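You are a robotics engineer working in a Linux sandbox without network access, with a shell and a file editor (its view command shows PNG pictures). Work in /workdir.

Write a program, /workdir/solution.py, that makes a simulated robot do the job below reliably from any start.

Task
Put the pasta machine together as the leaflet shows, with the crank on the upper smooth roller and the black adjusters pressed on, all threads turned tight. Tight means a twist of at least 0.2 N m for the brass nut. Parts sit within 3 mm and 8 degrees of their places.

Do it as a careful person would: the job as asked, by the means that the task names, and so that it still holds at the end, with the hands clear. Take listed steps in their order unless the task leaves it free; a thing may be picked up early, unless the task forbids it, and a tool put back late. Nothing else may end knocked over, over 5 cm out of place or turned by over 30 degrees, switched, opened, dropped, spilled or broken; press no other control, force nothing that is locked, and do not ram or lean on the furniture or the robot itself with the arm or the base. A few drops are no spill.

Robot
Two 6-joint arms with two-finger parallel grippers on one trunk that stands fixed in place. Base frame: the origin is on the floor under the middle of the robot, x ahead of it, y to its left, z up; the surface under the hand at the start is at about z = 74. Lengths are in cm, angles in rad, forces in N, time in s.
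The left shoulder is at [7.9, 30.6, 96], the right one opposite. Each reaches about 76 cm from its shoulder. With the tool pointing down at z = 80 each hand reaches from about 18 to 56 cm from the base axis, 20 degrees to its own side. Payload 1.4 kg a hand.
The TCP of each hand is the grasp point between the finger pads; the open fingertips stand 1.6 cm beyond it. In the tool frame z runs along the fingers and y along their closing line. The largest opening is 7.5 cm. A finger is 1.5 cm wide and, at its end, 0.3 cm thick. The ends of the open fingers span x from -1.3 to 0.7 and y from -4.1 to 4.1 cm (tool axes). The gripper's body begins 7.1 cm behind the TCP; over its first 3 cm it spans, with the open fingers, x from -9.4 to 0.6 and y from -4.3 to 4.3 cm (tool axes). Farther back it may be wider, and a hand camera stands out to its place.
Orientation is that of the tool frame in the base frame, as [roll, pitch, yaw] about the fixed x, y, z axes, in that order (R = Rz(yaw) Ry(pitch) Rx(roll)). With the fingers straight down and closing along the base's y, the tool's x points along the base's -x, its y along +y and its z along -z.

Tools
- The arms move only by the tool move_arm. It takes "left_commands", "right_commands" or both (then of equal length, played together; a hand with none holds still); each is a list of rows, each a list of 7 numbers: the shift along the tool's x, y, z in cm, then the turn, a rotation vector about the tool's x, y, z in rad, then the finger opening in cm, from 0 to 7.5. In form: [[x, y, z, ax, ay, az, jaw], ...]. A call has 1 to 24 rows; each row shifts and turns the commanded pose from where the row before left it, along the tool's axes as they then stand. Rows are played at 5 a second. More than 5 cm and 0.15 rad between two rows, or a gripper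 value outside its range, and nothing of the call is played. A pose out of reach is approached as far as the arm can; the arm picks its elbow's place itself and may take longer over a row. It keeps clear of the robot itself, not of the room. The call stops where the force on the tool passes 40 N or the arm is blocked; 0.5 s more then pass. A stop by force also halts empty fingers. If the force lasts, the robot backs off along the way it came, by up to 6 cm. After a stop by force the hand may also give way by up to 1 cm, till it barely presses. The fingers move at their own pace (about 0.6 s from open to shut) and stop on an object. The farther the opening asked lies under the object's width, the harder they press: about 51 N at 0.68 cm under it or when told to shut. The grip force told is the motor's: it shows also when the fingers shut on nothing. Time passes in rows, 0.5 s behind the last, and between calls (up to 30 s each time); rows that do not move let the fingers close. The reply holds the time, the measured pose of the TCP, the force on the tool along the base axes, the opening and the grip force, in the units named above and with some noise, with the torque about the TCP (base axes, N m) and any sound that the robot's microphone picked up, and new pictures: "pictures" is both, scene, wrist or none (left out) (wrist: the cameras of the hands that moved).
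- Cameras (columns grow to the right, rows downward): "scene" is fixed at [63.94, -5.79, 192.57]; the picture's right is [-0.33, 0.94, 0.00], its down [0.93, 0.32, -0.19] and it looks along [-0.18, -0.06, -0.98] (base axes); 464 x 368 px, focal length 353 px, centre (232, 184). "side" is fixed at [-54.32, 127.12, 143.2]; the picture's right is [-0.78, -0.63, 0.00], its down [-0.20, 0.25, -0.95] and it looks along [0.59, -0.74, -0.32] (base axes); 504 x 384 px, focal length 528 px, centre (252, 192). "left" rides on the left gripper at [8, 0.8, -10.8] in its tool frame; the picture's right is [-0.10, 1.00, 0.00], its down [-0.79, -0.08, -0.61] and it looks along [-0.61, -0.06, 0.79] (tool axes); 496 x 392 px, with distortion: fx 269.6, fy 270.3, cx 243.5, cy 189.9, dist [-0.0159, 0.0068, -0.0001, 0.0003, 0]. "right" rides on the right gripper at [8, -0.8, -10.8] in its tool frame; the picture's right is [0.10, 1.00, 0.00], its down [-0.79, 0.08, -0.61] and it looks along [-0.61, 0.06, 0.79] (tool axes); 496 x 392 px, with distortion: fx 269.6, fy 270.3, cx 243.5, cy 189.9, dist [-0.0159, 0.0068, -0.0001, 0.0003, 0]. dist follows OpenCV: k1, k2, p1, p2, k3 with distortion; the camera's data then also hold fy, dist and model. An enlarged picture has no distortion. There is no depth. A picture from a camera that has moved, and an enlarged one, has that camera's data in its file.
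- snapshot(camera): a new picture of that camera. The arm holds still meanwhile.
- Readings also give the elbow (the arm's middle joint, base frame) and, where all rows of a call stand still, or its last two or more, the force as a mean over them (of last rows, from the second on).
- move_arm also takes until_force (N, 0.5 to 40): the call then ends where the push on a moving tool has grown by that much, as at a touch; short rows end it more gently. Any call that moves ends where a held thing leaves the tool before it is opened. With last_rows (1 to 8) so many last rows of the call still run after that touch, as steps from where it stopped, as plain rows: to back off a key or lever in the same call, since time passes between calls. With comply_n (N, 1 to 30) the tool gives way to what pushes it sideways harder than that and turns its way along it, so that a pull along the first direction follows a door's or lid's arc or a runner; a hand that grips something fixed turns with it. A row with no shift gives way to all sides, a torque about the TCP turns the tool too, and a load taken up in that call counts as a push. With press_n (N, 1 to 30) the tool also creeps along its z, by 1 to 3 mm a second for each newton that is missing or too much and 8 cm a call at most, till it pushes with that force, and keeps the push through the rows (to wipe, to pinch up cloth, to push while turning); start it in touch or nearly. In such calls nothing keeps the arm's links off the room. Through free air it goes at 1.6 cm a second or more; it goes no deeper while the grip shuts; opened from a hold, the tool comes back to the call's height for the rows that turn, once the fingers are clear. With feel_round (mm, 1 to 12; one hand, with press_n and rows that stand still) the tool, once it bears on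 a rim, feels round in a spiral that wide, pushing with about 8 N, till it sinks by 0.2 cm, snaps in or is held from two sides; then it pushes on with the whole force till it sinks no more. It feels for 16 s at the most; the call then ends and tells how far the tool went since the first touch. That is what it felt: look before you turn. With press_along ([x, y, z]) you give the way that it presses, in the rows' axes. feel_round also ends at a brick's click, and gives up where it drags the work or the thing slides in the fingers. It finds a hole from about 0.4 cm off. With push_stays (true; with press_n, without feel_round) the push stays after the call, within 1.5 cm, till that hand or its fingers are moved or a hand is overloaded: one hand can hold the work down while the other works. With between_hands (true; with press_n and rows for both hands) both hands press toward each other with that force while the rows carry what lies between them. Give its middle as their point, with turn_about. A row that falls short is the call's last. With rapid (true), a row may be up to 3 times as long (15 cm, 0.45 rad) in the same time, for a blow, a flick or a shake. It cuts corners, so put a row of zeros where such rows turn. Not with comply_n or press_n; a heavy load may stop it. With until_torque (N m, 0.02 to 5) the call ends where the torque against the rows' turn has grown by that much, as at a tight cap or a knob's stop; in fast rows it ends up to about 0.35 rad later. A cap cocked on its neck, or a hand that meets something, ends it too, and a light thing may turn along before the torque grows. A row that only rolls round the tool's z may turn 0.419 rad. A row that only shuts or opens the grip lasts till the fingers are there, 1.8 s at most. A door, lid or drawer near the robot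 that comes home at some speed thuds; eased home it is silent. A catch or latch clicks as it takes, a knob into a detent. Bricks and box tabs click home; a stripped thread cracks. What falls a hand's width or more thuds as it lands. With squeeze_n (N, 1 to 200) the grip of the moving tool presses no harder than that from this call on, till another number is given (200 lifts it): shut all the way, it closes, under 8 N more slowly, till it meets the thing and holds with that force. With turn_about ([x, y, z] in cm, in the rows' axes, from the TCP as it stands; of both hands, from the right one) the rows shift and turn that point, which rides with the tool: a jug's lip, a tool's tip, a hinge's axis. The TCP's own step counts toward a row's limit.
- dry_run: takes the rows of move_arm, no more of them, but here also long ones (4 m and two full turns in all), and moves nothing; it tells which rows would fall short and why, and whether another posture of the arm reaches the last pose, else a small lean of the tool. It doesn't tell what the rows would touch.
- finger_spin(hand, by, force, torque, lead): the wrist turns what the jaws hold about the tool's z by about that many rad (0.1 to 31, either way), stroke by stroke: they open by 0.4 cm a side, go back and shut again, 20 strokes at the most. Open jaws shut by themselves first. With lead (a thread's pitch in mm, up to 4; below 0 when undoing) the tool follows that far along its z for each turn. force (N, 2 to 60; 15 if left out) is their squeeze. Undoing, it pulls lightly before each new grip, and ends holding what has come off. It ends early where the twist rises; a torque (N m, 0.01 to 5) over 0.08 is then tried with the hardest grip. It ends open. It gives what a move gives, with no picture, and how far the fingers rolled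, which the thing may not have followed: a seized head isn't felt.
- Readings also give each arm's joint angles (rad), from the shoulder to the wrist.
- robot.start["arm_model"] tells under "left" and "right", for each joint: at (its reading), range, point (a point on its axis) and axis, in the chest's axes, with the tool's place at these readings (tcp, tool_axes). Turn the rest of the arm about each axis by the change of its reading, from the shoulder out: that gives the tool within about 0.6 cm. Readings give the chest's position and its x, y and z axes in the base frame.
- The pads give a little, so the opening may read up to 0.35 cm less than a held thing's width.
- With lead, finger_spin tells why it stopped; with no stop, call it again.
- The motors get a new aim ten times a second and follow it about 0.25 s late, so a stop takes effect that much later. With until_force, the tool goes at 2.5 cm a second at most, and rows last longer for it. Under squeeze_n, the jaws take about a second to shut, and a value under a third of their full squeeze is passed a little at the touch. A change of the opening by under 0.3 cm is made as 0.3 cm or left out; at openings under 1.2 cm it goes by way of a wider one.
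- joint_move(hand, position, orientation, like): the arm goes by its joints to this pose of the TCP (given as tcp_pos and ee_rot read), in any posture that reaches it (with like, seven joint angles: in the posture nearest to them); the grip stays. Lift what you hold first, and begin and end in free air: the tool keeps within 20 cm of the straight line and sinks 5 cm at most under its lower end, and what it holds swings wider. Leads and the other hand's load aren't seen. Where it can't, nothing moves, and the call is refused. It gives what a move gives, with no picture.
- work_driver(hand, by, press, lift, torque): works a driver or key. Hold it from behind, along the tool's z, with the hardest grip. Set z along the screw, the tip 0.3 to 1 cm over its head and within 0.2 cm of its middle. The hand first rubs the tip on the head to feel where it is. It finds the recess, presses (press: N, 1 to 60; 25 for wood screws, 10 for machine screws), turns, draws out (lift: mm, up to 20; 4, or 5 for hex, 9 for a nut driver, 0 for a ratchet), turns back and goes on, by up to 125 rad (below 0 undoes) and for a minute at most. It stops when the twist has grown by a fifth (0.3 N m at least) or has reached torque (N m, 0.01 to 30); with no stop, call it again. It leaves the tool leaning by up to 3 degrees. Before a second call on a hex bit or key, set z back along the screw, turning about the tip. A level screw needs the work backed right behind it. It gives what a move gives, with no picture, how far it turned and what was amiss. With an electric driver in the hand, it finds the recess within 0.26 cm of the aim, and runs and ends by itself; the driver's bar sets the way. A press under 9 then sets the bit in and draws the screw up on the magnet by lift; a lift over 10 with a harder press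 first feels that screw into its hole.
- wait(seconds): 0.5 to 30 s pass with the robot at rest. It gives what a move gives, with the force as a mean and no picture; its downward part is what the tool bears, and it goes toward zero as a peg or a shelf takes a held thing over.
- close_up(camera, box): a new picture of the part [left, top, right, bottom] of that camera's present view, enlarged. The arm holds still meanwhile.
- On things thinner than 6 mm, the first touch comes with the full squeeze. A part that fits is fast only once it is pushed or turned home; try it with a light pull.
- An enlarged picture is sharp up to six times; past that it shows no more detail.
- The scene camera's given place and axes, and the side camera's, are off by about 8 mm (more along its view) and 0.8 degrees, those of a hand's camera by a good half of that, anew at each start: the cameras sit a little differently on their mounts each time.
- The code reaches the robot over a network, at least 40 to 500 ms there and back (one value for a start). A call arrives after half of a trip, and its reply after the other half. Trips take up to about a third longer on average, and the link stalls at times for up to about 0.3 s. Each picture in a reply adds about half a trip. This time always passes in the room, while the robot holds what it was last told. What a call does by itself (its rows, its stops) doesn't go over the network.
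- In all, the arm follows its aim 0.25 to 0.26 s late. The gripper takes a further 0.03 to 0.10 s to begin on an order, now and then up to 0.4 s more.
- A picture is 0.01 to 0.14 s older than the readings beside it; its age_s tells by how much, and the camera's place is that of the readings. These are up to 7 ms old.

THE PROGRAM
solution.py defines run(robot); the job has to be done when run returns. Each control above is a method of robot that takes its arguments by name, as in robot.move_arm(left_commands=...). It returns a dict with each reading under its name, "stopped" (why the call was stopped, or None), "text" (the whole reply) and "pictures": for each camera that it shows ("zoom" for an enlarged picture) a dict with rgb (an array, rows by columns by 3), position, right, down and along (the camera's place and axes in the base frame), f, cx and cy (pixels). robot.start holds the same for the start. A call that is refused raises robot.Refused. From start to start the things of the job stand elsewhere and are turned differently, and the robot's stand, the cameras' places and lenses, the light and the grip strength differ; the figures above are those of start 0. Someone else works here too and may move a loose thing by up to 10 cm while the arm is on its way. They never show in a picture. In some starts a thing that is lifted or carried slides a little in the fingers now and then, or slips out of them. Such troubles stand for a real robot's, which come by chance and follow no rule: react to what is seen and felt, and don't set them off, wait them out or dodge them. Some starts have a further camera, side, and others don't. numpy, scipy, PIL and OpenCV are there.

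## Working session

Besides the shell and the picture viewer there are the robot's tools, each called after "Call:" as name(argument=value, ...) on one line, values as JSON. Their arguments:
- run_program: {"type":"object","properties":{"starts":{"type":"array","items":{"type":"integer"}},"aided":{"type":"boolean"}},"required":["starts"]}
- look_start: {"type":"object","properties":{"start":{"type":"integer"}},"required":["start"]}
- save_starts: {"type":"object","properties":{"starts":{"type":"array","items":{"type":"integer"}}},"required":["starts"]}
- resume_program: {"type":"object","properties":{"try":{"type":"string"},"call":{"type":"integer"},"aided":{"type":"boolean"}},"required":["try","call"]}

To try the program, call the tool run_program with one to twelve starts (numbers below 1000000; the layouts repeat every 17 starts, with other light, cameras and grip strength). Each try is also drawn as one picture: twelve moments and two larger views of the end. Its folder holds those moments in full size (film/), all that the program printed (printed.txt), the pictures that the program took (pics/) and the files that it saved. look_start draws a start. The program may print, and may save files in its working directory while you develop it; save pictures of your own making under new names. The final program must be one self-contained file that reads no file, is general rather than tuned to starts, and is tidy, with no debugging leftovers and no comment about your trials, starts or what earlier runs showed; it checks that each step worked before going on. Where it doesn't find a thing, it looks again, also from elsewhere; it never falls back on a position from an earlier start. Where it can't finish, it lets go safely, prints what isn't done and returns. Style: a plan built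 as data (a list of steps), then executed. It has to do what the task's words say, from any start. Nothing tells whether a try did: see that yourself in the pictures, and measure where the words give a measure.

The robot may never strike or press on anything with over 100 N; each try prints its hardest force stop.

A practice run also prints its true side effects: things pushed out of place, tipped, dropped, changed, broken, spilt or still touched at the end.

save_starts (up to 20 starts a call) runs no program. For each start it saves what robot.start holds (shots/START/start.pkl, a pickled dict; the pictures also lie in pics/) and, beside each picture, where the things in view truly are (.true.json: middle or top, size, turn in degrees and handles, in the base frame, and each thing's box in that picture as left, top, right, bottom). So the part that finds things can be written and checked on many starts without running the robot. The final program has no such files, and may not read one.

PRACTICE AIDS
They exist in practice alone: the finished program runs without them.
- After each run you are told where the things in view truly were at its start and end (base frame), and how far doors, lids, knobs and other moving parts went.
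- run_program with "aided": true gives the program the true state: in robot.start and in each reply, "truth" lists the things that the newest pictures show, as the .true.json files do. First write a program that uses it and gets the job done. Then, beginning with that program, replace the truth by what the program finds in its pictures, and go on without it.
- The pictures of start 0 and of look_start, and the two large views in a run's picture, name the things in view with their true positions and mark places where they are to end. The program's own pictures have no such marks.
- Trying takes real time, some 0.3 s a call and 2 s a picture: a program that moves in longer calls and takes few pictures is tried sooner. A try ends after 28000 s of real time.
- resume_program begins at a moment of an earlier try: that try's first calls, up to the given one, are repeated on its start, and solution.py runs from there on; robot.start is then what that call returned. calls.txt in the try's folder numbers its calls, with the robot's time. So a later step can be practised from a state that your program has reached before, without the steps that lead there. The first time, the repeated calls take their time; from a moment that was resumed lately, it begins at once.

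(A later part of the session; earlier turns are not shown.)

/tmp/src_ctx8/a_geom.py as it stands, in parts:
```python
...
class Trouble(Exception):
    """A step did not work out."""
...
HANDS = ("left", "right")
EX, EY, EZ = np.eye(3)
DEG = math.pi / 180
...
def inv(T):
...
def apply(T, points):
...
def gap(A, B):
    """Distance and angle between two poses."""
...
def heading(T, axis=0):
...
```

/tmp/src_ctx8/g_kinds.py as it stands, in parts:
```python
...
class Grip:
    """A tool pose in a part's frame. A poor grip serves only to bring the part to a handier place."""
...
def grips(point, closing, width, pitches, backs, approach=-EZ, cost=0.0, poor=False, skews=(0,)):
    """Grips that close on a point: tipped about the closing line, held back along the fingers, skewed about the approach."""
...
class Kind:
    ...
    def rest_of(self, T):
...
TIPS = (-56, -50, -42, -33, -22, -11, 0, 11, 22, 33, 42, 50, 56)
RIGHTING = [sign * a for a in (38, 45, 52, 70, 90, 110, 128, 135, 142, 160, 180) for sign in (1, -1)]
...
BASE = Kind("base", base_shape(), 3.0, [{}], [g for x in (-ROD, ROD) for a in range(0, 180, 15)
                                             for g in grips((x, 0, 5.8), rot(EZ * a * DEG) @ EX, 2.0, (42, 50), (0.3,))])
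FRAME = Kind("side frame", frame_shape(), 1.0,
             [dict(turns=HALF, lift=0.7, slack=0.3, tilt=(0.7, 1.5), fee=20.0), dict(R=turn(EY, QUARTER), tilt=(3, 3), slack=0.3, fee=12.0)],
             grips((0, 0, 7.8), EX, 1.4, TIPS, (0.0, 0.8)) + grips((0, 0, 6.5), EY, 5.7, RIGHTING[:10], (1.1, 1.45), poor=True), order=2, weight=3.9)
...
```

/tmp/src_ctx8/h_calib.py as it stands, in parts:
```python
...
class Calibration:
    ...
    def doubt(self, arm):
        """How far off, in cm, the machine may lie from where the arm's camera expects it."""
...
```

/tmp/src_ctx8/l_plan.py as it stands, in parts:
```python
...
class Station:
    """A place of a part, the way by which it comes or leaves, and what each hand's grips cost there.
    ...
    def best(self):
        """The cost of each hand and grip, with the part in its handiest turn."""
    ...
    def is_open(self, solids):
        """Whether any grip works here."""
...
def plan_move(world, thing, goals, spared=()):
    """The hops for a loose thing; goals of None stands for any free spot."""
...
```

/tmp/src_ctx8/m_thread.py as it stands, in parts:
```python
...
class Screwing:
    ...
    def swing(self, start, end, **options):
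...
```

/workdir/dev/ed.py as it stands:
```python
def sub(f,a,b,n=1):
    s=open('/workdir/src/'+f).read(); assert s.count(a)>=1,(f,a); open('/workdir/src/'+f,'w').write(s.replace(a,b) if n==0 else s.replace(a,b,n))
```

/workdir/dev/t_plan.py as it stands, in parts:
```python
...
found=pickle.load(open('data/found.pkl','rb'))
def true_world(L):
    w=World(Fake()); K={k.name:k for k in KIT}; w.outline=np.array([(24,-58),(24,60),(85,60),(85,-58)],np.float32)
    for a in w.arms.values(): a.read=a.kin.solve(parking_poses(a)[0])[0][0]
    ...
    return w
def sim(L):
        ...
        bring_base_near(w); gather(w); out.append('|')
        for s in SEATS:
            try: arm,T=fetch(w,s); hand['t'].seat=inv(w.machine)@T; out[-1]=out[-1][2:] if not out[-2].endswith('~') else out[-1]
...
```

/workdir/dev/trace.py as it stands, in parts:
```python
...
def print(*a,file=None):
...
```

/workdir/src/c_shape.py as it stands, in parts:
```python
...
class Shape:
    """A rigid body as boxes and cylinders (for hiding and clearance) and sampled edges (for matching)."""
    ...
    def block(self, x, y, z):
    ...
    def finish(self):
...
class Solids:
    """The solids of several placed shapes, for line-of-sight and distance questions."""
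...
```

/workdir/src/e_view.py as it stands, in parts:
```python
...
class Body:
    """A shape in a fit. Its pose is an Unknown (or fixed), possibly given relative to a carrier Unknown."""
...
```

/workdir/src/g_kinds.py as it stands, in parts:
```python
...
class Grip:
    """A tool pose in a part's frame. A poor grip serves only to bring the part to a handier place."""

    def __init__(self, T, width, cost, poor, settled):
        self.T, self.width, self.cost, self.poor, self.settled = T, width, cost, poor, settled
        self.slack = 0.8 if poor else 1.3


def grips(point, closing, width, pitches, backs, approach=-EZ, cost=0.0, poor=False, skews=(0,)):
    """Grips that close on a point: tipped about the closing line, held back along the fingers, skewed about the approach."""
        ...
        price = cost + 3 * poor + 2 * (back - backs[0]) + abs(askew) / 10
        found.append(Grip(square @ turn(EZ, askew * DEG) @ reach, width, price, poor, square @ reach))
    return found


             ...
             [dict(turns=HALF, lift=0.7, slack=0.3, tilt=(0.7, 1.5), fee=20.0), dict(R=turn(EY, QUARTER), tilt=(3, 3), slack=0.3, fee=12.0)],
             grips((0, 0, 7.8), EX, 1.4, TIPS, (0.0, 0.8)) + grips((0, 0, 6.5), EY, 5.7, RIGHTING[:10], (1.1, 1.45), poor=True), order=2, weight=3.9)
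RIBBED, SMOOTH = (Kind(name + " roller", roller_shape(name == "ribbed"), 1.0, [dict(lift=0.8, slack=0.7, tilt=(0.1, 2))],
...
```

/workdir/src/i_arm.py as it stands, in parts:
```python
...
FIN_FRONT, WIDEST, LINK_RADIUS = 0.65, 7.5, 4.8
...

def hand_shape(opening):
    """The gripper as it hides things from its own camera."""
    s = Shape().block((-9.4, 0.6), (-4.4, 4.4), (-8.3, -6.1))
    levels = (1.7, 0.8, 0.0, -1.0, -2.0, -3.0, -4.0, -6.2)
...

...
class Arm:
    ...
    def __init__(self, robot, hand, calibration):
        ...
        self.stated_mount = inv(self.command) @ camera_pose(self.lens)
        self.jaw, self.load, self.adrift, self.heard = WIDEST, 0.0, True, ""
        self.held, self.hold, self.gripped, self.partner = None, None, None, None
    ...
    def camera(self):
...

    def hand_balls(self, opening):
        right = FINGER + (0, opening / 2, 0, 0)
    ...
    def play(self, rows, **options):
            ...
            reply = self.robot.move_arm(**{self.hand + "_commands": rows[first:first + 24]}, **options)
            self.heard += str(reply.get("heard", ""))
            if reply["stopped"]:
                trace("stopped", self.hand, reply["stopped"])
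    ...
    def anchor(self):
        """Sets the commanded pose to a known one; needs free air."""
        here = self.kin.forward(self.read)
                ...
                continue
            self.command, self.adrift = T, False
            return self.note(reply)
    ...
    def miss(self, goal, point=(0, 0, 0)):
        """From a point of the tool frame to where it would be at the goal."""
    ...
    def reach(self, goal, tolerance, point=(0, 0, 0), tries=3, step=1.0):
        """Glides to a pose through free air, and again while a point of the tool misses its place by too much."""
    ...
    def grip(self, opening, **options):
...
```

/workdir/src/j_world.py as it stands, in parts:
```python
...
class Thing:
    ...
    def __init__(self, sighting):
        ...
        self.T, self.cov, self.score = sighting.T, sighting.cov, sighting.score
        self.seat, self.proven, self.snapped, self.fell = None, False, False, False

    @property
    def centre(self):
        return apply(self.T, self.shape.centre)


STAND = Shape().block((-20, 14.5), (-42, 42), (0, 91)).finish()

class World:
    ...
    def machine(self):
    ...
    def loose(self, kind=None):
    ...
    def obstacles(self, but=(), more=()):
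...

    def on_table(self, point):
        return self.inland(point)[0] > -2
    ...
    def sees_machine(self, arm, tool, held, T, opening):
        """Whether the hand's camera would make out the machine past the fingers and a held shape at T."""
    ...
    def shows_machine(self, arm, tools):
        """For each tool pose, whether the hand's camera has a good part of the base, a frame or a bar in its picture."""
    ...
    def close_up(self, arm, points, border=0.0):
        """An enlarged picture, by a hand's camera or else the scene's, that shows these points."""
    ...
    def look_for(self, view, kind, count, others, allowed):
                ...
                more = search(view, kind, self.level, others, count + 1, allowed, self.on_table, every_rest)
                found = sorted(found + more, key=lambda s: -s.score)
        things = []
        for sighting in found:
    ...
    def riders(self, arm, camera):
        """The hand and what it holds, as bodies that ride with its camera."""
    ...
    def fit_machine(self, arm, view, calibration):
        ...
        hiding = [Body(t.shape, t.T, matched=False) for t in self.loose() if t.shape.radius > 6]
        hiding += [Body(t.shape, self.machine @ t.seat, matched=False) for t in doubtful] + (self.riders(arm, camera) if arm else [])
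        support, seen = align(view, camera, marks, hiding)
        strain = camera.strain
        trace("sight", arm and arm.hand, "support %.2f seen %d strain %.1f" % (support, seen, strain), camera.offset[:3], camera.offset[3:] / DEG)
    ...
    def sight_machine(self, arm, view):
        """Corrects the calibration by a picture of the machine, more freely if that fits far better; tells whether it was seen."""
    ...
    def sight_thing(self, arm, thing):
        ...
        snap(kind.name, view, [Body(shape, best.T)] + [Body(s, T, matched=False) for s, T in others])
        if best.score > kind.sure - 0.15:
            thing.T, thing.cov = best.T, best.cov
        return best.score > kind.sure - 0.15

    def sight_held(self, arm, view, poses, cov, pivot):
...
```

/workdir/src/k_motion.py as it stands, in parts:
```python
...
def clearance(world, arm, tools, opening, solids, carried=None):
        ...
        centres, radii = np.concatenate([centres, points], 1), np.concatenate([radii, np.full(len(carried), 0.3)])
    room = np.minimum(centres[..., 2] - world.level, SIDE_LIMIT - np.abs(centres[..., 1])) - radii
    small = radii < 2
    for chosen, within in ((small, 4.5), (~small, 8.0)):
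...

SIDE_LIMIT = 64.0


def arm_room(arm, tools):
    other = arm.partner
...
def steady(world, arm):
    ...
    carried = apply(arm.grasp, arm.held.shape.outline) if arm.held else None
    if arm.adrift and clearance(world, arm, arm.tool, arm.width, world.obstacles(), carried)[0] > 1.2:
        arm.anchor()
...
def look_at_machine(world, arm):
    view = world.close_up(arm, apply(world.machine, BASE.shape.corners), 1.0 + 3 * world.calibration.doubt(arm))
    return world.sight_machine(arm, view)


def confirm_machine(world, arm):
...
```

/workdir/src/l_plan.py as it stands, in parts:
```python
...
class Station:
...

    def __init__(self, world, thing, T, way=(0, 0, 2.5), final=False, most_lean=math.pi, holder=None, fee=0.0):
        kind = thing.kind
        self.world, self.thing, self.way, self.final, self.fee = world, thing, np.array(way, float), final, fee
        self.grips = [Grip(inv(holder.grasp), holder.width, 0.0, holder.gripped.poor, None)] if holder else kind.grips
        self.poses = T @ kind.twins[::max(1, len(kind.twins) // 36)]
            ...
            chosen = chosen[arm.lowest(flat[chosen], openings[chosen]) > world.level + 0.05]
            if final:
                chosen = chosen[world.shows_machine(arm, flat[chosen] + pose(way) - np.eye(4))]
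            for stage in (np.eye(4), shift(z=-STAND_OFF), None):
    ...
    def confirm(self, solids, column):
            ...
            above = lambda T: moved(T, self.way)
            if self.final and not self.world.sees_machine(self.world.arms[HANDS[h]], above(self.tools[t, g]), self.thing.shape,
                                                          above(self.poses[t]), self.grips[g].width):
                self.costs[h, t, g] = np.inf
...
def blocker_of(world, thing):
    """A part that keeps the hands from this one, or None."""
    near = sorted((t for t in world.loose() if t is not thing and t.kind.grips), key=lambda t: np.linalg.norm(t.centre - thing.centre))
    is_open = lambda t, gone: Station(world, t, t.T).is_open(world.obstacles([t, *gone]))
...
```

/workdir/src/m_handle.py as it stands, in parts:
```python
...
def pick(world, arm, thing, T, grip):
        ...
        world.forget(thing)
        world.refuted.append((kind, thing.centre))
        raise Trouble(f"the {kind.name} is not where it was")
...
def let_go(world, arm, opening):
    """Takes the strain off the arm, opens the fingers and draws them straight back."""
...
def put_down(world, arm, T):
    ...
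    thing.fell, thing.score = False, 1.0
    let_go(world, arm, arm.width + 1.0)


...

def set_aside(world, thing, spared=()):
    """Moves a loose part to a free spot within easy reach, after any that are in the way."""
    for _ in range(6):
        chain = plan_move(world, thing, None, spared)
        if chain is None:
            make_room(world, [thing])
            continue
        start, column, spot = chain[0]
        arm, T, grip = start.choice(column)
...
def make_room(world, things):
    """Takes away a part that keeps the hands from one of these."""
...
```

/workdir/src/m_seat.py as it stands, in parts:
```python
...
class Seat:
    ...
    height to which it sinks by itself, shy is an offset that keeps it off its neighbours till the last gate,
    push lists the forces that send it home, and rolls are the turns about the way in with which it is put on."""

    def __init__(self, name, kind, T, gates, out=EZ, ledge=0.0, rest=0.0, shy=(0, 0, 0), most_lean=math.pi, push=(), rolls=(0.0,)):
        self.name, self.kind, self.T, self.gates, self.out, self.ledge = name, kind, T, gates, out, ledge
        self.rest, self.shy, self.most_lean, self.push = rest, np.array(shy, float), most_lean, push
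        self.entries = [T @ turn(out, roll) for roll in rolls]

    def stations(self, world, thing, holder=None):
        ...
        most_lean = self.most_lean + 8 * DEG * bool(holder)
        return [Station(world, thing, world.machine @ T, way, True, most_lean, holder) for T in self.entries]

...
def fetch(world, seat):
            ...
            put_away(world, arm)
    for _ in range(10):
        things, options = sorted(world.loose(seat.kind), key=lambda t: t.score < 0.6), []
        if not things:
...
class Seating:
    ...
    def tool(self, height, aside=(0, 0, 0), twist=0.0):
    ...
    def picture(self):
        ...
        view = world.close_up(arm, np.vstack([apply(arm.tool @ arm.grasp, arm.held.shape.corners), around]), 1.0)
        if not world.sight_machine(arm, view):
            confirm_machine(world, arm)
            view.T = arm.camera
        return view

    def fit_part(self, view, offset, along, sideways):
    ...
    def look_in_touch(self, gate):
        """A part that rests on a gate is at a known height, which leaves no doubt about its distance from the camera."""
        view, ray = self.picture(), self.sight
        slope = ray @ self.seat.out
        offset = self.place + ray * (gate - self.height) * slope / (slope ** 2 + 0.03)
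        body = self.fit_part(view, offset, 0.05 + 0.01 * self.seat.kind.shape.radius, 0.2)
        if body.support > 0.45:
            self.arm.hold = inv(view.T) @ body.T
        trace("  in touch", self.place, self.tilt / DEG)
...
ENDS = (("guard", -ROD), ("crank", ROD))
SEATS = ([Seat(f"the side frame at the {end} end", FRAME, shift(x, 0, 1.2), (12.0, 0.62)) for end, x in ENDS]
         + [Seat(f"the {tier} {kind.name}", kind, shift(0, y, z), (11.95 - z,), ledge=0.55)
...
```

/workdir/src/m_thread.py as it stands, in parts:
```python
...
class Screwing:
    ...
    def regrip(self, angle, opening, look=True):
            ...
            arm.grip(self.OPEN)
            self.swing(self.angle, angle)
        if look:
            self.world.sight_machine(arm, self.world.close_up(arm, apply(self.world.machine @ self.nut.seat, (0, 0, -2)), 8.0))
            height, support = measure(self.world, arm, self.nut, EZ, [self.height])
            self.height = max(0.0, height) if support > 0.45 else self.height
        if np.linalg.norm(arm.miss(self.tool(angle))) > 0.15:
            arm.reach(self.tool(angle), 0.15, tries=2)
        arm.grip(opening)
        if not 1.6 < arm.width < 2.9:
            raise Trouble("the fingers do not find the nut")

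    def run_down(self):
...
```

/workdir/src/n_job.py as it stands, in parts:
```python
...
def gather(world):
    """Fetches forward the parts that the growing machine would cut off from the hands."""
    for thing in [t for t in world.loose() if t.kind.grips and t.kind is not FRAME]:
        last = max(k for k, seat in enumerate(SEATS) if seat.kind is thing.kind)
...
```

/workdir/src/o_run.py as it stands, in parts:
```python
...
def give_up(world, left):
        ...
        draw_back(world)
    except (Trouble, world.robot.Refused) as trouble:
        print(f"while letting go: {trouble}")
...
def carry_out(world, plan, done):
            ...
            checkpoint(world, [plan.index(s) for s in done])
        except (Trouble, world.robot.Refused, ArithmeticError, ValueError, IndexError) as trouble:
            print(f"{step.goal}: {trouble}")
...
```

```bash
cd /workdir; rm -rf /tmp/src_ctx9; cp -r src /tmp/src_ctx9; cd dev; python3 - <<'E'
from ed import sub
# drift of the commanded pose
sub('i_arm.py','self.jaw, self.load, self.adrift, self.heard = WIDEST, 0.0, True, ""','self.jaw, self.load, self.adrift, self.calls, self.heard = WIDEST, 0.0, True, 0, ""')
sub('i_arm.py','''            self.heard += str(reply.get("heard", ""))
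''','''            self.heard, self.calls = self.heard + str(reply.get("heard", "")), self.calls + 1
''')
sub('i_arm.py','self.command, self.adrift = T, False','self.command, self.adrift, self.calls = T, False, 0')
sub('i_arm.py','"""Sets the commanded pose to a known one; needs free air."""','"""Sets the commanded pose, which creeps off its reckoning over many calls, to a known one; needs free air."""')
sub('k_motion.py','if arm.adrift and clearance','if (arm.adrift or arm.calls > 16) and clearance')
# walls
sub('k_motion.py','''    room = np.minimum(centres[..., 2] - world.level, SIDE_LIMIT - np.abs(centres[..., 1])) - radii
''','''    right, left = world.sides
    room = np.minimum.reduce([centres[..., 2] - world.level, centres[..., 1] - right, left - centres[..., 1]]) - radii
''')
sub('k_motion.py','''SIDE_LIMIT = 64.0


''','')
sub('j_world.py','''    def on_table(self, point):''','''    @property
    def sides(self):
        """The least and the greatest y for the arms: a wall may stand just beyond either end of the table."""
        return (-56.0, 56.0) if self.outline is None else (self.outline[:, 1].min() - 3, self.outline[:, 1].max() + 3)

    def on_table(self, point):''')
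# in-touch look
sub('m_seat.py','''        """A part that rests on a gate is at a known height, which leaves no doubt about its distance from the camera."""
        view, ray = self.picture(), self.sight
        slope = ray @ self.seat.out
        offset = self.place + ray * (gate - self.height) * slope / (slope ** 2 + 0.03)
        body = self.fit_part(view, offset, 0.05 + 0.01 * self.seat.kind.shape.radius, 0.2)
        if body.support > 0.45:
''','''        """A part that rests on a gate is at a known height; seen from above, that tells its distance from the camera."""
        view, ray = self.picture(), self.sight
        slope = ray @ self.seat.out
        body = self.fit_part(view, self.place, 0.15, 0.15)
        if abs(slope) > 0.3:
            resting = self.fit_part(view, self.place + ray * (gate - self.height) / slope, 0.05 + 0.01 * self.seat.kind.shape.radius, 0.2)
            body = resting if resting.support > body.support - 0.05 else body
        if body.support > 0.45:
''')
# seats worked without sight of the machine
sub('m_seat.py','''    push lists the forces that send it home, and rolls are the turns about the way in with which it is put on."""

    def __init__(self, name, kind, T, gates, out=EZ, ledge=0.0, rest=0.0, shy=(0, 0, 0), most_lean=math.pi, push=(), rolls=(0.0,)):
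        self.name, self.kind, self.T, self.gates, self.out, self.ledge = name, kind, T, gates, out, ledge
''','''    push lists the forces that send it home, and rolls are the turns about the way in with which it is put on.
    A watched seat takes only such grips as let the hand's camera see the machine."""

    def __init__(self, name, kind, T, gates, out=EZ, ledge=0.0, rest=0.0, shy=(0, 0, 0), most_lean=math.pi, push=(), rolls=(0.0,), watched=True):
        self.name, self.kind, self.T, self.gates, self.out, self.ledge, self.watched = name, kind, T, gates, out, ledge, watched
''')
sub('m_seat.py','Station(world, thing, world.machine @ T, way, True, most_lean, holder)','Station(world, thing, world.machine @ T, way, True, self.watched, most_lean, holder)')
sub('m_seat.py','(12.0, 0.62)) for end','(12.0, 0.62), watched=False) for end')
sub('m_seat.py','''        if not world.sight_machine(arm, view):
            confirm_machine(world, arm)
            view.T = arm.camera
''','''        if not world.sight_machine(arm, view):
            if not (world.shows_machine(arm, arm.tool[None])[0] and look_at_machine(world, arm)):
                confirm_machine(world, None)
            view.T = arm.camera
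''')
sub('l_plan.py','final=False, most_lean=math.pi, holder=None, fee=0.0):','final=False, watched=False, most_lean=math.pi, holder=None, fee=0.0):')
sub('l_plan.py','self.world, self.thing, self.way, self.final, self.fee = world, thing, np.array(way, float), final, fee','self.world, self.thing, self.way, self.final, self.watched, self.fee = world, thing, np.array(way, float), final, watched, fee')
sub('l_plan.py','''            if final:
                chosen = chosen[world.shows''','''            if watched:
                chosen = chosen[world.shows''')
sub('l_plan.py','if self.final and not self.world.sees_machine(self.world.arms[HANDS[h]], above(self.tools[t, g]), self.thing.shape,\n                                                          above','if self.watched and not self.world.sees_machine(self.world.arms[HANDS[h]], above(self.tools[t, g]), self.thing.shape,\n                                                            above')
sub('l_plan.py','Grip(inv(holder.grasp), holder.width, 0.0, holder.gripped.poor, None)','Grip(inv(holder.grasp), holder.width, holder.gripped.slack, 0.0, holder.gripped.poor, None)')
sub('g_kinds.py','''    """A tool pose in a part's frame. A poor grip serves only to bring the part to a handier place."""

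    def __init__(self, T, width, cost, poor, settled):
        self.T, self.width, self.cost, self.poor, self.settled = T, width, cost, poor, settled
        self.slack = 0.8 if poor else 1.3
''','''    """A tool pose in a part's frame, for fingers that open by slack. A poor grip serves only to bring the part to a handier place."""

    def __init__(self, T, width, slack, cost, poor, settled):
        self.T, self.width, self.slack, self.cost, self.poor, self.settled = T, width, slack, cost, poor, settled
''')
sub('g_kinds.py','cost=0.0, poor=False, skews=(0,)):','cost=0.0, poor=False, skews=(0,), slack=1.3):')
sub('g_kinds.py','@ reach, width, price, poor, square @ reach))','@ reach, width, 0.8 if poor else slack, price, poor, square @ reach))')
sub('g_kinds.py','grips((0, 0, 7.8), EX, 1.4, TIPS, (0.0, 0.8)) + grips((0, 0, 6.5), EY, 5.7, RIGHTING[:10], (1.1, 1.45), poor=True), order=2','grips((0, 0, 7.8), EX, 1.4, TIPS, (0.0, 0.8), slack=3.6) + grips((0, 0, 7.8), EX, 1.4, TIPS, (0.0, 0.8), cost=3)\n             + grips((0, 0, 6.5), EY, 5.7, RIGHTING[:10], (1.1, 1.45), poor=True), order=2')
sub('m_handle.py','    let_go(world, arm, arm.width + 1.0)\n','    let_go(world, arm, arm.width + max(1.0, arm.gripped.slack))\n')
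sub('k_motion.py','''    view = world.close_up(arm, apply(world.machine, BASE.shape.corners), 1.0 + 3 * world.calibration.doubt(arm))
    return world.sight_machine(arm, view)
''','''    """Places the machine by a picture of a hand's camera, or else of the scene's."""
    border = 1.0 + 3 * world.calibration.doubt(arm) if arm else 8.0
    return world.sight_machine(arm, world.close_up(arm, apply(world.machine, BASE.shape.corners), border))
''')
sub('j_world.py','''        hiding += [Body(t.shape, self.machine @ t.seat, matched=False) for t in doubtful] + (self.riders(arm, camera) if arm else [])
''','''        hiding += [Body(t.shape, self.machine @ t.seat, matched=False) for t in doubtful]
        hiding += self.riders(arm, camera) if arm else [Body(s, T, matched=False) for hand in self.arms.values() for s, T in hand.solids()]
''')
sub('i_arm.py','''    def hand_balls(self, opening):''','''    def solids(self):
        """Shapes and poses of the hand, its wrist and what it holds."""
        held = [(self.held.shape, self.tool @ self.grasp)] if self.held else []
        return [(hand_shape(self.width), self.tool), (WRIST, self.tool)] + held

    def hand_balls(self, opening):''')
sub('i_arm.py','''

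def hand_shape(opening):''','''WRIST = Shape().block((-8.6, -0.2), (-4.2, 4.2), (-26, -8.3)).block((-0.2, 10), (-2, 2), (-13.6, -10.4)).finish()


def hand_shape(opening):''')
# nuts
sub('m_thread.py','''            self.swing(self.angle, angle)
        if look:
            self.world.sight_machine(arm, self.world.close_up(arm, apply(self.world.machine @ self.nut.seat, (0, 0, -2)), 8.0))
''','''            if np.linalg.norm(arm.miss(self.tool(self.angle))) > 0.35:
                arm.reach(self.tool(self.angle), 0.25, tries=2)
            self.swing(self.angle, angle)
        if look or gap(arm.tool, self.tool(angle))[0] > 0.5 or abs(self.angle - angle) > 0.06:
            if not self.world.sight_machine(arm, self.world.close_up(arm, apply(self.world.machine @ self.nut.seat, (0, 0, -2)), 8.0)):
                confirm_machine(self.world, arm)
''')
sub('m_thread.py','''            arm.reach(self.tool(angle), 0.15, tries=2)
        arm.grip(opening)
''','''            arm.reach(self.tool(angle), 0.15, tries=2)
        if np.linalg.norm(arm.miss(self.tool(angle))) > 0.5:
            raise Trouble("the hand does not settle over the nut")
        arm.grip(opening)
''')
# doubtful things, bounded shuffling
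sub('j_world.py','''        self.seat, self.proven, self.snapped, self.fell = None, False, False, False
''','''        self.seat, self.proven, self.snapped, self.fell = None, False, False, False
        self.sighted_at, self.shifts = sighting.centre, 0
''')
sub('j_world.py','''                found = sorted(found + more, key=lambda s: -s.score)
''','''                more = [s for s in more if s.score > 0.6 or kind in self.fallen or not (every_rest and kind.rest_of(s.T).fee)]
                found = sorted(found + more, key=lambda s: -s.score)
''')
sub('j_world.py','''        if best.score > kind.sure - 0.15:
            thing.T, thing.cov = best.T, best.cov
        return best.score > kind.sure - 0.15
''','''        if best.score < kind.sure - 0.15 * (thing.score > 0.6 or np.linalg.norm(best.centre - thing.centre) < 1.5):
            return False
        thing.T, thing.cov, thing.score = best.T, best.cov, max(thing.score, best.score)
        return True
''')
sub('m_handle.py','world.refuted.append((kind, thing.centre))','world.refuted.append((kind, thing.sighted_at))')
sub('m_handle.py','''def set_aside(world, thing, spared=()):
    """Moves a loose part to a free spot within easy reach, after any that are in the way."""
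    for _ in range(6):
        chain = plan_move(world, thing, None, spared)
        if chain is None:
            make_room(world, [thing])
''','''def set_aside(world, thing, spared=()):
    """Moves a loose part to a free spot within easy reach, after any that are in the way."""
    thing.shifts += 1
    for _ in range(6):
        chain = plan_move(world, thing, None, spared)
        if chain is None:
            make_room(world, [thing])
''')
sub('l_plan.py','if t is not thing and t.kind.grips), key','if t is not thing and t.kind.grips and t.shifts < 3), key')
sub('m_seat.py','''    for _ in range(10):
        things, options''','''    if not any(t.score > 0.6 for t in world.loose(seat.kind)):
        look_over_table(world)
    for _ in range(10):
        things, options''')
sub('n_job.py','for thing in [t for t in world.loose() if t.kind.grips and t.kind is not FRAME]:','for thing in [t for t in world.loose() if t.kind.grips and t.kind is not FRAME and t.score > 0.6]:')
sub('o_run.py','except (Trouble, world.robot.Refused, ArithmeticError, ValueError, IndexError) as trouble:','except Exception as trouble:')
sub('o_run.py','except (Trouble, world.robot.Refused) as trouble:','except Exception as trouble:')
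E
sed -i 's/w.outline=np.array(\[(24,-58),(24,60),(85,60),(85,-58)\],np.float32)/e=EDGE[L]; w.outline=np.array([(24,e),(24,e+121),(85,e+121),(85,e)],np.float32)/; s/^def true_world/EDGE=[-69,-50,-57,-51,-53,-64,-53,-64,-54,-55,-53.5,-64,-49.5,-58,-58.5,-55,-55]\ndef true_world/' t_plan.py
(python3 t_plan.py 0 1 2 3 4 5 6 7 8 > /tmp/p1.txt 2>&1 &) ; python3 t_plan.py 9 10 11 12 13 14 15 16 > /tmp/p2.txt 2>&1; sleep 20; cat /tmp/p1.txt /tmp/p2.txt
```

```text
0 blL11~ blL0~ berth[41.0, -3.0] | R33 R33 L22 L11 roL42p~ roR10 L11 L33 L50 L11 R42 R22 R22 R0 FAIL(no brass nut is in sight []) guL50~ guL22 adR43~ adL0 adR16~ adR30~ adR0 R22 47s
1 crL11~ blL11~ blR33~ blR11~ adR0~ berth[39.0, 4.0] | R56 R33 L15 L40 L33 L0 R22 L22 R50 R11 L22 R33 nuR42~ nuL0 R0 guL42~ guL22 adR26~ adL0 adR0~ adR45~ adR0 crL0~ crR33 44s
2 berth[43.0, 0.0] | R50 R33 L22 L11 L0 L0 L22 R50 L0 R50 L22 R11 nuL42~ nuL0 R0 guL22~ guL22 adR29~ adL0 adR44~ adR0 crR0~ crR22 36s
3 crR11~ blR0~ blL0~ berth[39.0, -3.0] | R33 R33 L22 L11 L33 L11 L11 R11 L11 L33 R22 R11 R0 R0 guL50~ guL11 adR29~ adL0 adR46~ adR0 R22 26s
4 crR11~ blR33~ berth[37.0, 6.0] | R56 R33 L11 L15 roL34~ roL0 roL20p~ roL11 R50 R0 L11 L22 R22 baR0p~ baR11 L0 R0 guL50~ guL22 adR16~ adL45~ adL0 adR32~ adR30~ adR0 R22 105s
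5 crR0~ berth[37.0, -4.0] | R33 R33 L22 L15 roL10p~ roL11 L11 R11 R0 L33 blL50~ blL33 R22 baR0~ baR0 FAIL(no brass nut is in sight []) FAIL(no brass nut is in sight []) guL56~ guL22 adL44~ adL0 adR10~ adR45~ adR0 R22 47s
6 crR0~ blR11~ blL0~ blL33~ berth[39.0, 3.0] | R50 R42 L15 L0 L0 L0 R42 L33 L22 L50 R33 baR50p~ baR11 nuR50~ nuL0 FAIL(no brass nut is in sight []) guL56~ guL11 adR29~ adL0 adR10~ adR45~ adR0 R22 52s
7 crL0~ nuR11~ berth[39.0, -3.0] | R33 R33 L22 L11 L22 L42 L22 R42 R33 blL50p~ blR22 R22 baR0p~ baR11 R0 nuR42~ nuR0 guL56~ guL42 adR26~ adL0 adR3~ adR45~ adR0 crL0~ crL42~ crR22 69s
8 berth[41.0, 3.0] | R56 R33 L15 L15 L11 L0 L11 R11 R50 L22 L33 R11 nuL50~ nuL0 nuR50~ nuR0 guL50~ guL22 adR31~ adL0 adR42~ adR0 crL22~ crR42 35s
9 crR0~ blL22~ blR33~ berth[39.0, 6.0] | frR33~ frL42 R50 L15 L15 L0 L0 L22 R11 R50 blL50~ blR11 baR11p~ baL0 baR42p~ baR11 L0 R0 guR56~ guL22 adR42~ adL0 adR45~ adR0 R22 52s
10 crR0~ blL0~ blR11~ blR42~ berth[37.0, 4.0] adR10~ | R50 R33 L11 L30 L10 L10 L11 R11 R33 blL50~ blL11 R42 baR50p~ baR11 nuR42~ nuL0 R0 guL42~ guL22 adR27~ adL0 adR45~ adR0 R22 62s
11 crR0~ blL0~ blL0~ berth[39.0, -2.0] | R22 R42 L11 L22 L33 L22 L22 L11 L42 R33 R11 R22 R0 nuR50~ nuL0 guL56~ guR22 adR28~ adR0 adR1~ adR30~ adL0 crR0~ crL33 67s
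12 crR11~ blR11~ nuR22~ nuL0~ berth[37.0, 9.0] | R33 R56 L11 L22 L20 L22 L11 L11 R22 L22 R33 baL33p~ baL0 R0 L0 guL56~ guR22 adR43~ adR0 adR45~ adL0 crR0~ crL42 42s
13 crL0~ adR1~ berth[39.0, 0.0] | R42 R42 L22 L11 L15 L11 blL50p~ blL11 blR54p~ blR11 blL54p~ blL11 blR57p~ blR11 R22 R22 nuR42~ nuL0 R0 guL50~ guL22 adR30~ adL0 adR45~ adR0 crL11~ crR33 117s
14 crR22~ berth[39.0, 2.0] | R50 R33 L22 L11 roL30p~ roL11 L11 R42 R42 R56 FAIL(no hand can get at the slide block [[77, 29]]) R33 R11 nuR50~ nuL0 nuR33~ nuR0 guL56~ guL11 adR29~ adL0 adR44~ adR0 R33 31s
15 crR0~ berth[39.0, -3.0] | R33 R33 L11 L11 L42 L0 L11 L42 blL42p~ blL11 blL50p~ blL33 L22 baR11p~ baR0 R0 nuR33~ nuR0 guL56~ guL22 adR31~ adL0 adR0~ adR30~ adR0 R22 77s
16 crL0~ blL0~ blR11~ berth[39.0, 2.0] | R50 R50 L22 L11 L10 roL28p~ roL22 L11 R11 L11 L22 R22 baR11p~ baR11 nuR52p~ nuL0 nuR33~ nuR0 guL56~ guL22 adR3~ adR30~ adL0 adR1~ adR45~ adR0 crL11~ crR22 59s
```

```bash
cd /workdir/dev; python3 - <<'E'
from ed import sub
sub('m_seat.py','(12.0, 0.62), watched=False) for end, x in ENDS]','(12.0, 0.62), watched=False) for end, x in ENDS[::-1]]')
E
sed -i 's/for s in SEATS:/for s in SEATS[:int(os.environ.get("N",99))]:/; 1a import os' t_plan.py
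(N=2 python3 t_plan.py 0 1 2 3 4 5 6 7 8 > /tmp/p1.txt 2>&1 &) ; N=2 python3 t_plan.py 9 10 11 12 13 14 15 16 > /tmp/p2.txt 2>&1; sleep 10; cat /tmp/p1.txt /tmp/p2.txt
```

```text
0 blL11~ blL0~ berth[41.0, -3.0] | R33 R33 14s
1 crL11~ blL11~ blR33~ blR11~ adR0~ berth[39.0, 4.0] | R33 L56 14s
2 berth[43.0, 0.0] | R33 R50 6s
3 crR11~ blR0~ blL0~ berth[39.0, -3.0] | R33 R33 10s
4 crR11~ blR33~ berth[37.0, 6.0] | R33 R56 11s
5 crR0~ berth[37.0, -4.0] | R33 R33 4s
6 crR0~ blR11~ blL0~ blL33~ berth[39.0, 3.0] | R33 R50 12s
7 crL0~ nuR11~ berth[39.0, -3.0] | R33 R33 7s
8 berth[41.0, 3.0] | R33 R56 3s
9 crR0~ blL22~ blR33~ berth[39.0, 6.0] | R33 frR50~ frL42 12s
10 crR0~ blL0~ blR11~ blR42~ berth[37.0, 4.0] adR10~ | R33 R50 15s
11 crR0~ blL0~ blL0~ berth[39.0, -2.0] | R42 R33 16s
12 crR11~ blR11~ nuR22~ nuL0~ berth[37.0, 9.0] | R56 R33 17s
13 crL0~ adR1~ berth[39.0, 0.0] | R42 R50 6s
14 crR22~ berth[39.0, 2.0] | R33 R50 4s
15 crR0~ berth[39.0, -3.0] | R22 R33 7s
16 crL0~ blL0~ blR11~ berth[39.0, 2.0] | R50 R50 8s
```

```bash
cd /workdir/dev; cat > /tmp/q.py <<'E'
import sys; sys.path.insert(0,'/workdir/dev')
from t_plan import *
for L in range(17):
    w=true_world(L)
    for t in w.loose():
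        if t.kind.grips:
            d=min(np.linalg.norm(t.centre[:2]-a.kin.root[:2]) for a in w.arms.values())
            if d>60:
                s=Station(w,t,t.T); n=np.isfinite(s.costs).sum()
                print(L,t.kind.name,t.centre.round(1),'%.1f'%d,round(heading(t.T)/DEG),n,s.is_open(Solids([])),Station(w,t,t.T).is_open(w.obstacles([t])),np.round(s.best.min(),1))
E
python3 /tmp/q.py
```

```text
0 gear guard [62.2 -0.8 79.4] 63.3 9 17 True True 1.2
0 slide block [ 66.  -14.1  75. ] 62.1 90 214 True True 1.3
0 smooth roller [67.7 20.7 75.5] 62.4 164 40 True True 1.3
1 top bar [65.7 -6.5 75.1] 64.2 -80 3 True True 5.5
3 gear guard [66.6 26.5 79.4] 60.7 119 13 True True 1.4
3 adjuster [ 66.5 -34.3  75.2] 60.7 60 8 True True 5.8
4 gear guard [60.5 -3.7 79.4] 60.5 -130 17 True True 1.2
5 gear guard [63.5 -3.4 79.4] 63.4 166 13 True True 1.6
5 slide block [65.5  7.9 75. ] 63.5 -143 216 True True 1.3
6 gear guard [65.9  6.8 79.4] 64.2 29 10 True True 1.5
7 gear guard [68.4 -0.7 79.4] 68.9 59 4 True True 1.6
7 slide block [65.8  7.1 75. ] 64.0 147 206 True True 1.4
7 brass nut [ 66.  -25.3  75. ] 60.2 0 268 True False 1.5
8 brass nut [62.3 -2.9 75. ] 62.5 0 322 True True 1.6
8 adjuster [64.1 -8.8 75.1] 61.9 -165 8 True True 1.9
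9 gear guard [64.   2.9 79.4] 64.0 -165 11 True True 1.5
9 slide block [72.  31.9 75. ] 66.0 -72 136 True True 1.5
10 gear guard [66.2 35.  79.4] 60.4 -4 12 True True 1.0
10 slide block [61.5  3.  75. ] 61.7 -168 368 True True 1.2
10 top bar [67.  -7.2 75.1] 65.1 -33 4 True True 2.5
11 gear guard [65.8 14.6 79.4] 61.8 135 10 True True 1.4
11 brass nut [ 65.8 -10.6  75. ] 62.8 0 184 True True 1.6
12 gear guard [73.7 34.7 79.4] 67.9 -73 5 True True 1.5
13 gear guard [68.3 20.3 79.4] 63.1 149 9 True True 1.3
13 side frame [ 67.1 -29.1  79.9] 61.1 -73 24 True True 1.1
13 slide block [65.9  9.2 75. ] 63.4 172 180 True True 1.3
13 slide block [67.8 -8.7 75. ] 65.4 178 142 True True 1.4
13 slide block [70.5  4.7 75. ] 69.3 -74 48 True True 2.8
13 slide block [73.2 -5.1 75. ] 71.7 149 4 True True 7.2
14 gear guard [70.5 17.  79.4] 65.8 -26 7 True True 1.3
14 slide block [67.3  0.7 75. ] 68.0 104 156 True True 1.9
14 slide block [77.4 28.9 75. ] 71.4 139 4 True False 6.3
14 smooth roller [68.4 43.5 75.3] 63.9 -83 9 True True 5.1
14 brass nut [ 71.4 -25.6  75. ] 65.6 0 104 True False 1.8
15 gear guard [64.5 -1.1 79.4] 65.3 140 11 True True 1.5
15 slide block [66.6 10.1 75. ] 63.8 177 176 True True 1.4
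15 smooth roller [70.6 27.7 75.4] 64.7 6 25 True True 1.4
16 gear guard [71.   7.9 79.4] 68.7 -12 6 True False 1.5
16 side frame [ 68.  -17.5  79.9] 63.3 -89 24 True True 1.2
16 side frame [ 68.1 -24.5  79.9] 62.4 -89 24 True True 1.1
16 brass nut [70.4 -4.  75. ] 69.5 0 16 True True 4.5
```

```bash
cd /workdir; wc -l src/*.py; ls dev; ls runs | tail -15
```

```text
    85 src/a_geom.py
    87 src/b_kin.py
   177 src/c_shape.py
   114 src/d_parts.py
   351 src/e_view.py
   174 src/f_find.py
    96 src/g_kinds.py
   113 src/h_calib.py
   262 src/i_arm.py
   331 src/j_world.py
   207 src/k_motion.py
   189 src/l_plan.py
   138 src/m_handle.py
   344 src/m_seat.py
   112 src/m_thread.py
    73 src/m_tpress.py
   128 src/n_job.py
   100 src/o_run.py
  3081 total
build.py
data
ed.py
lg.sh
lib.py
log.sh
mont.py
rig.py
t_aside.py
t_berth.py
t_cal.py
t_d.py
t_dbg.py
t_fric.py
t_plan.py
t_rest.py
t_show.py
t_survey.py
t_sv.py
trace.py
039_start48
039_start51
040_start48
041_start52
041_start53
041_start54
041_start55
041_start56
041_start57
043_start58
043_start59
043_start60
043_start61
043_start62
043_start63
```

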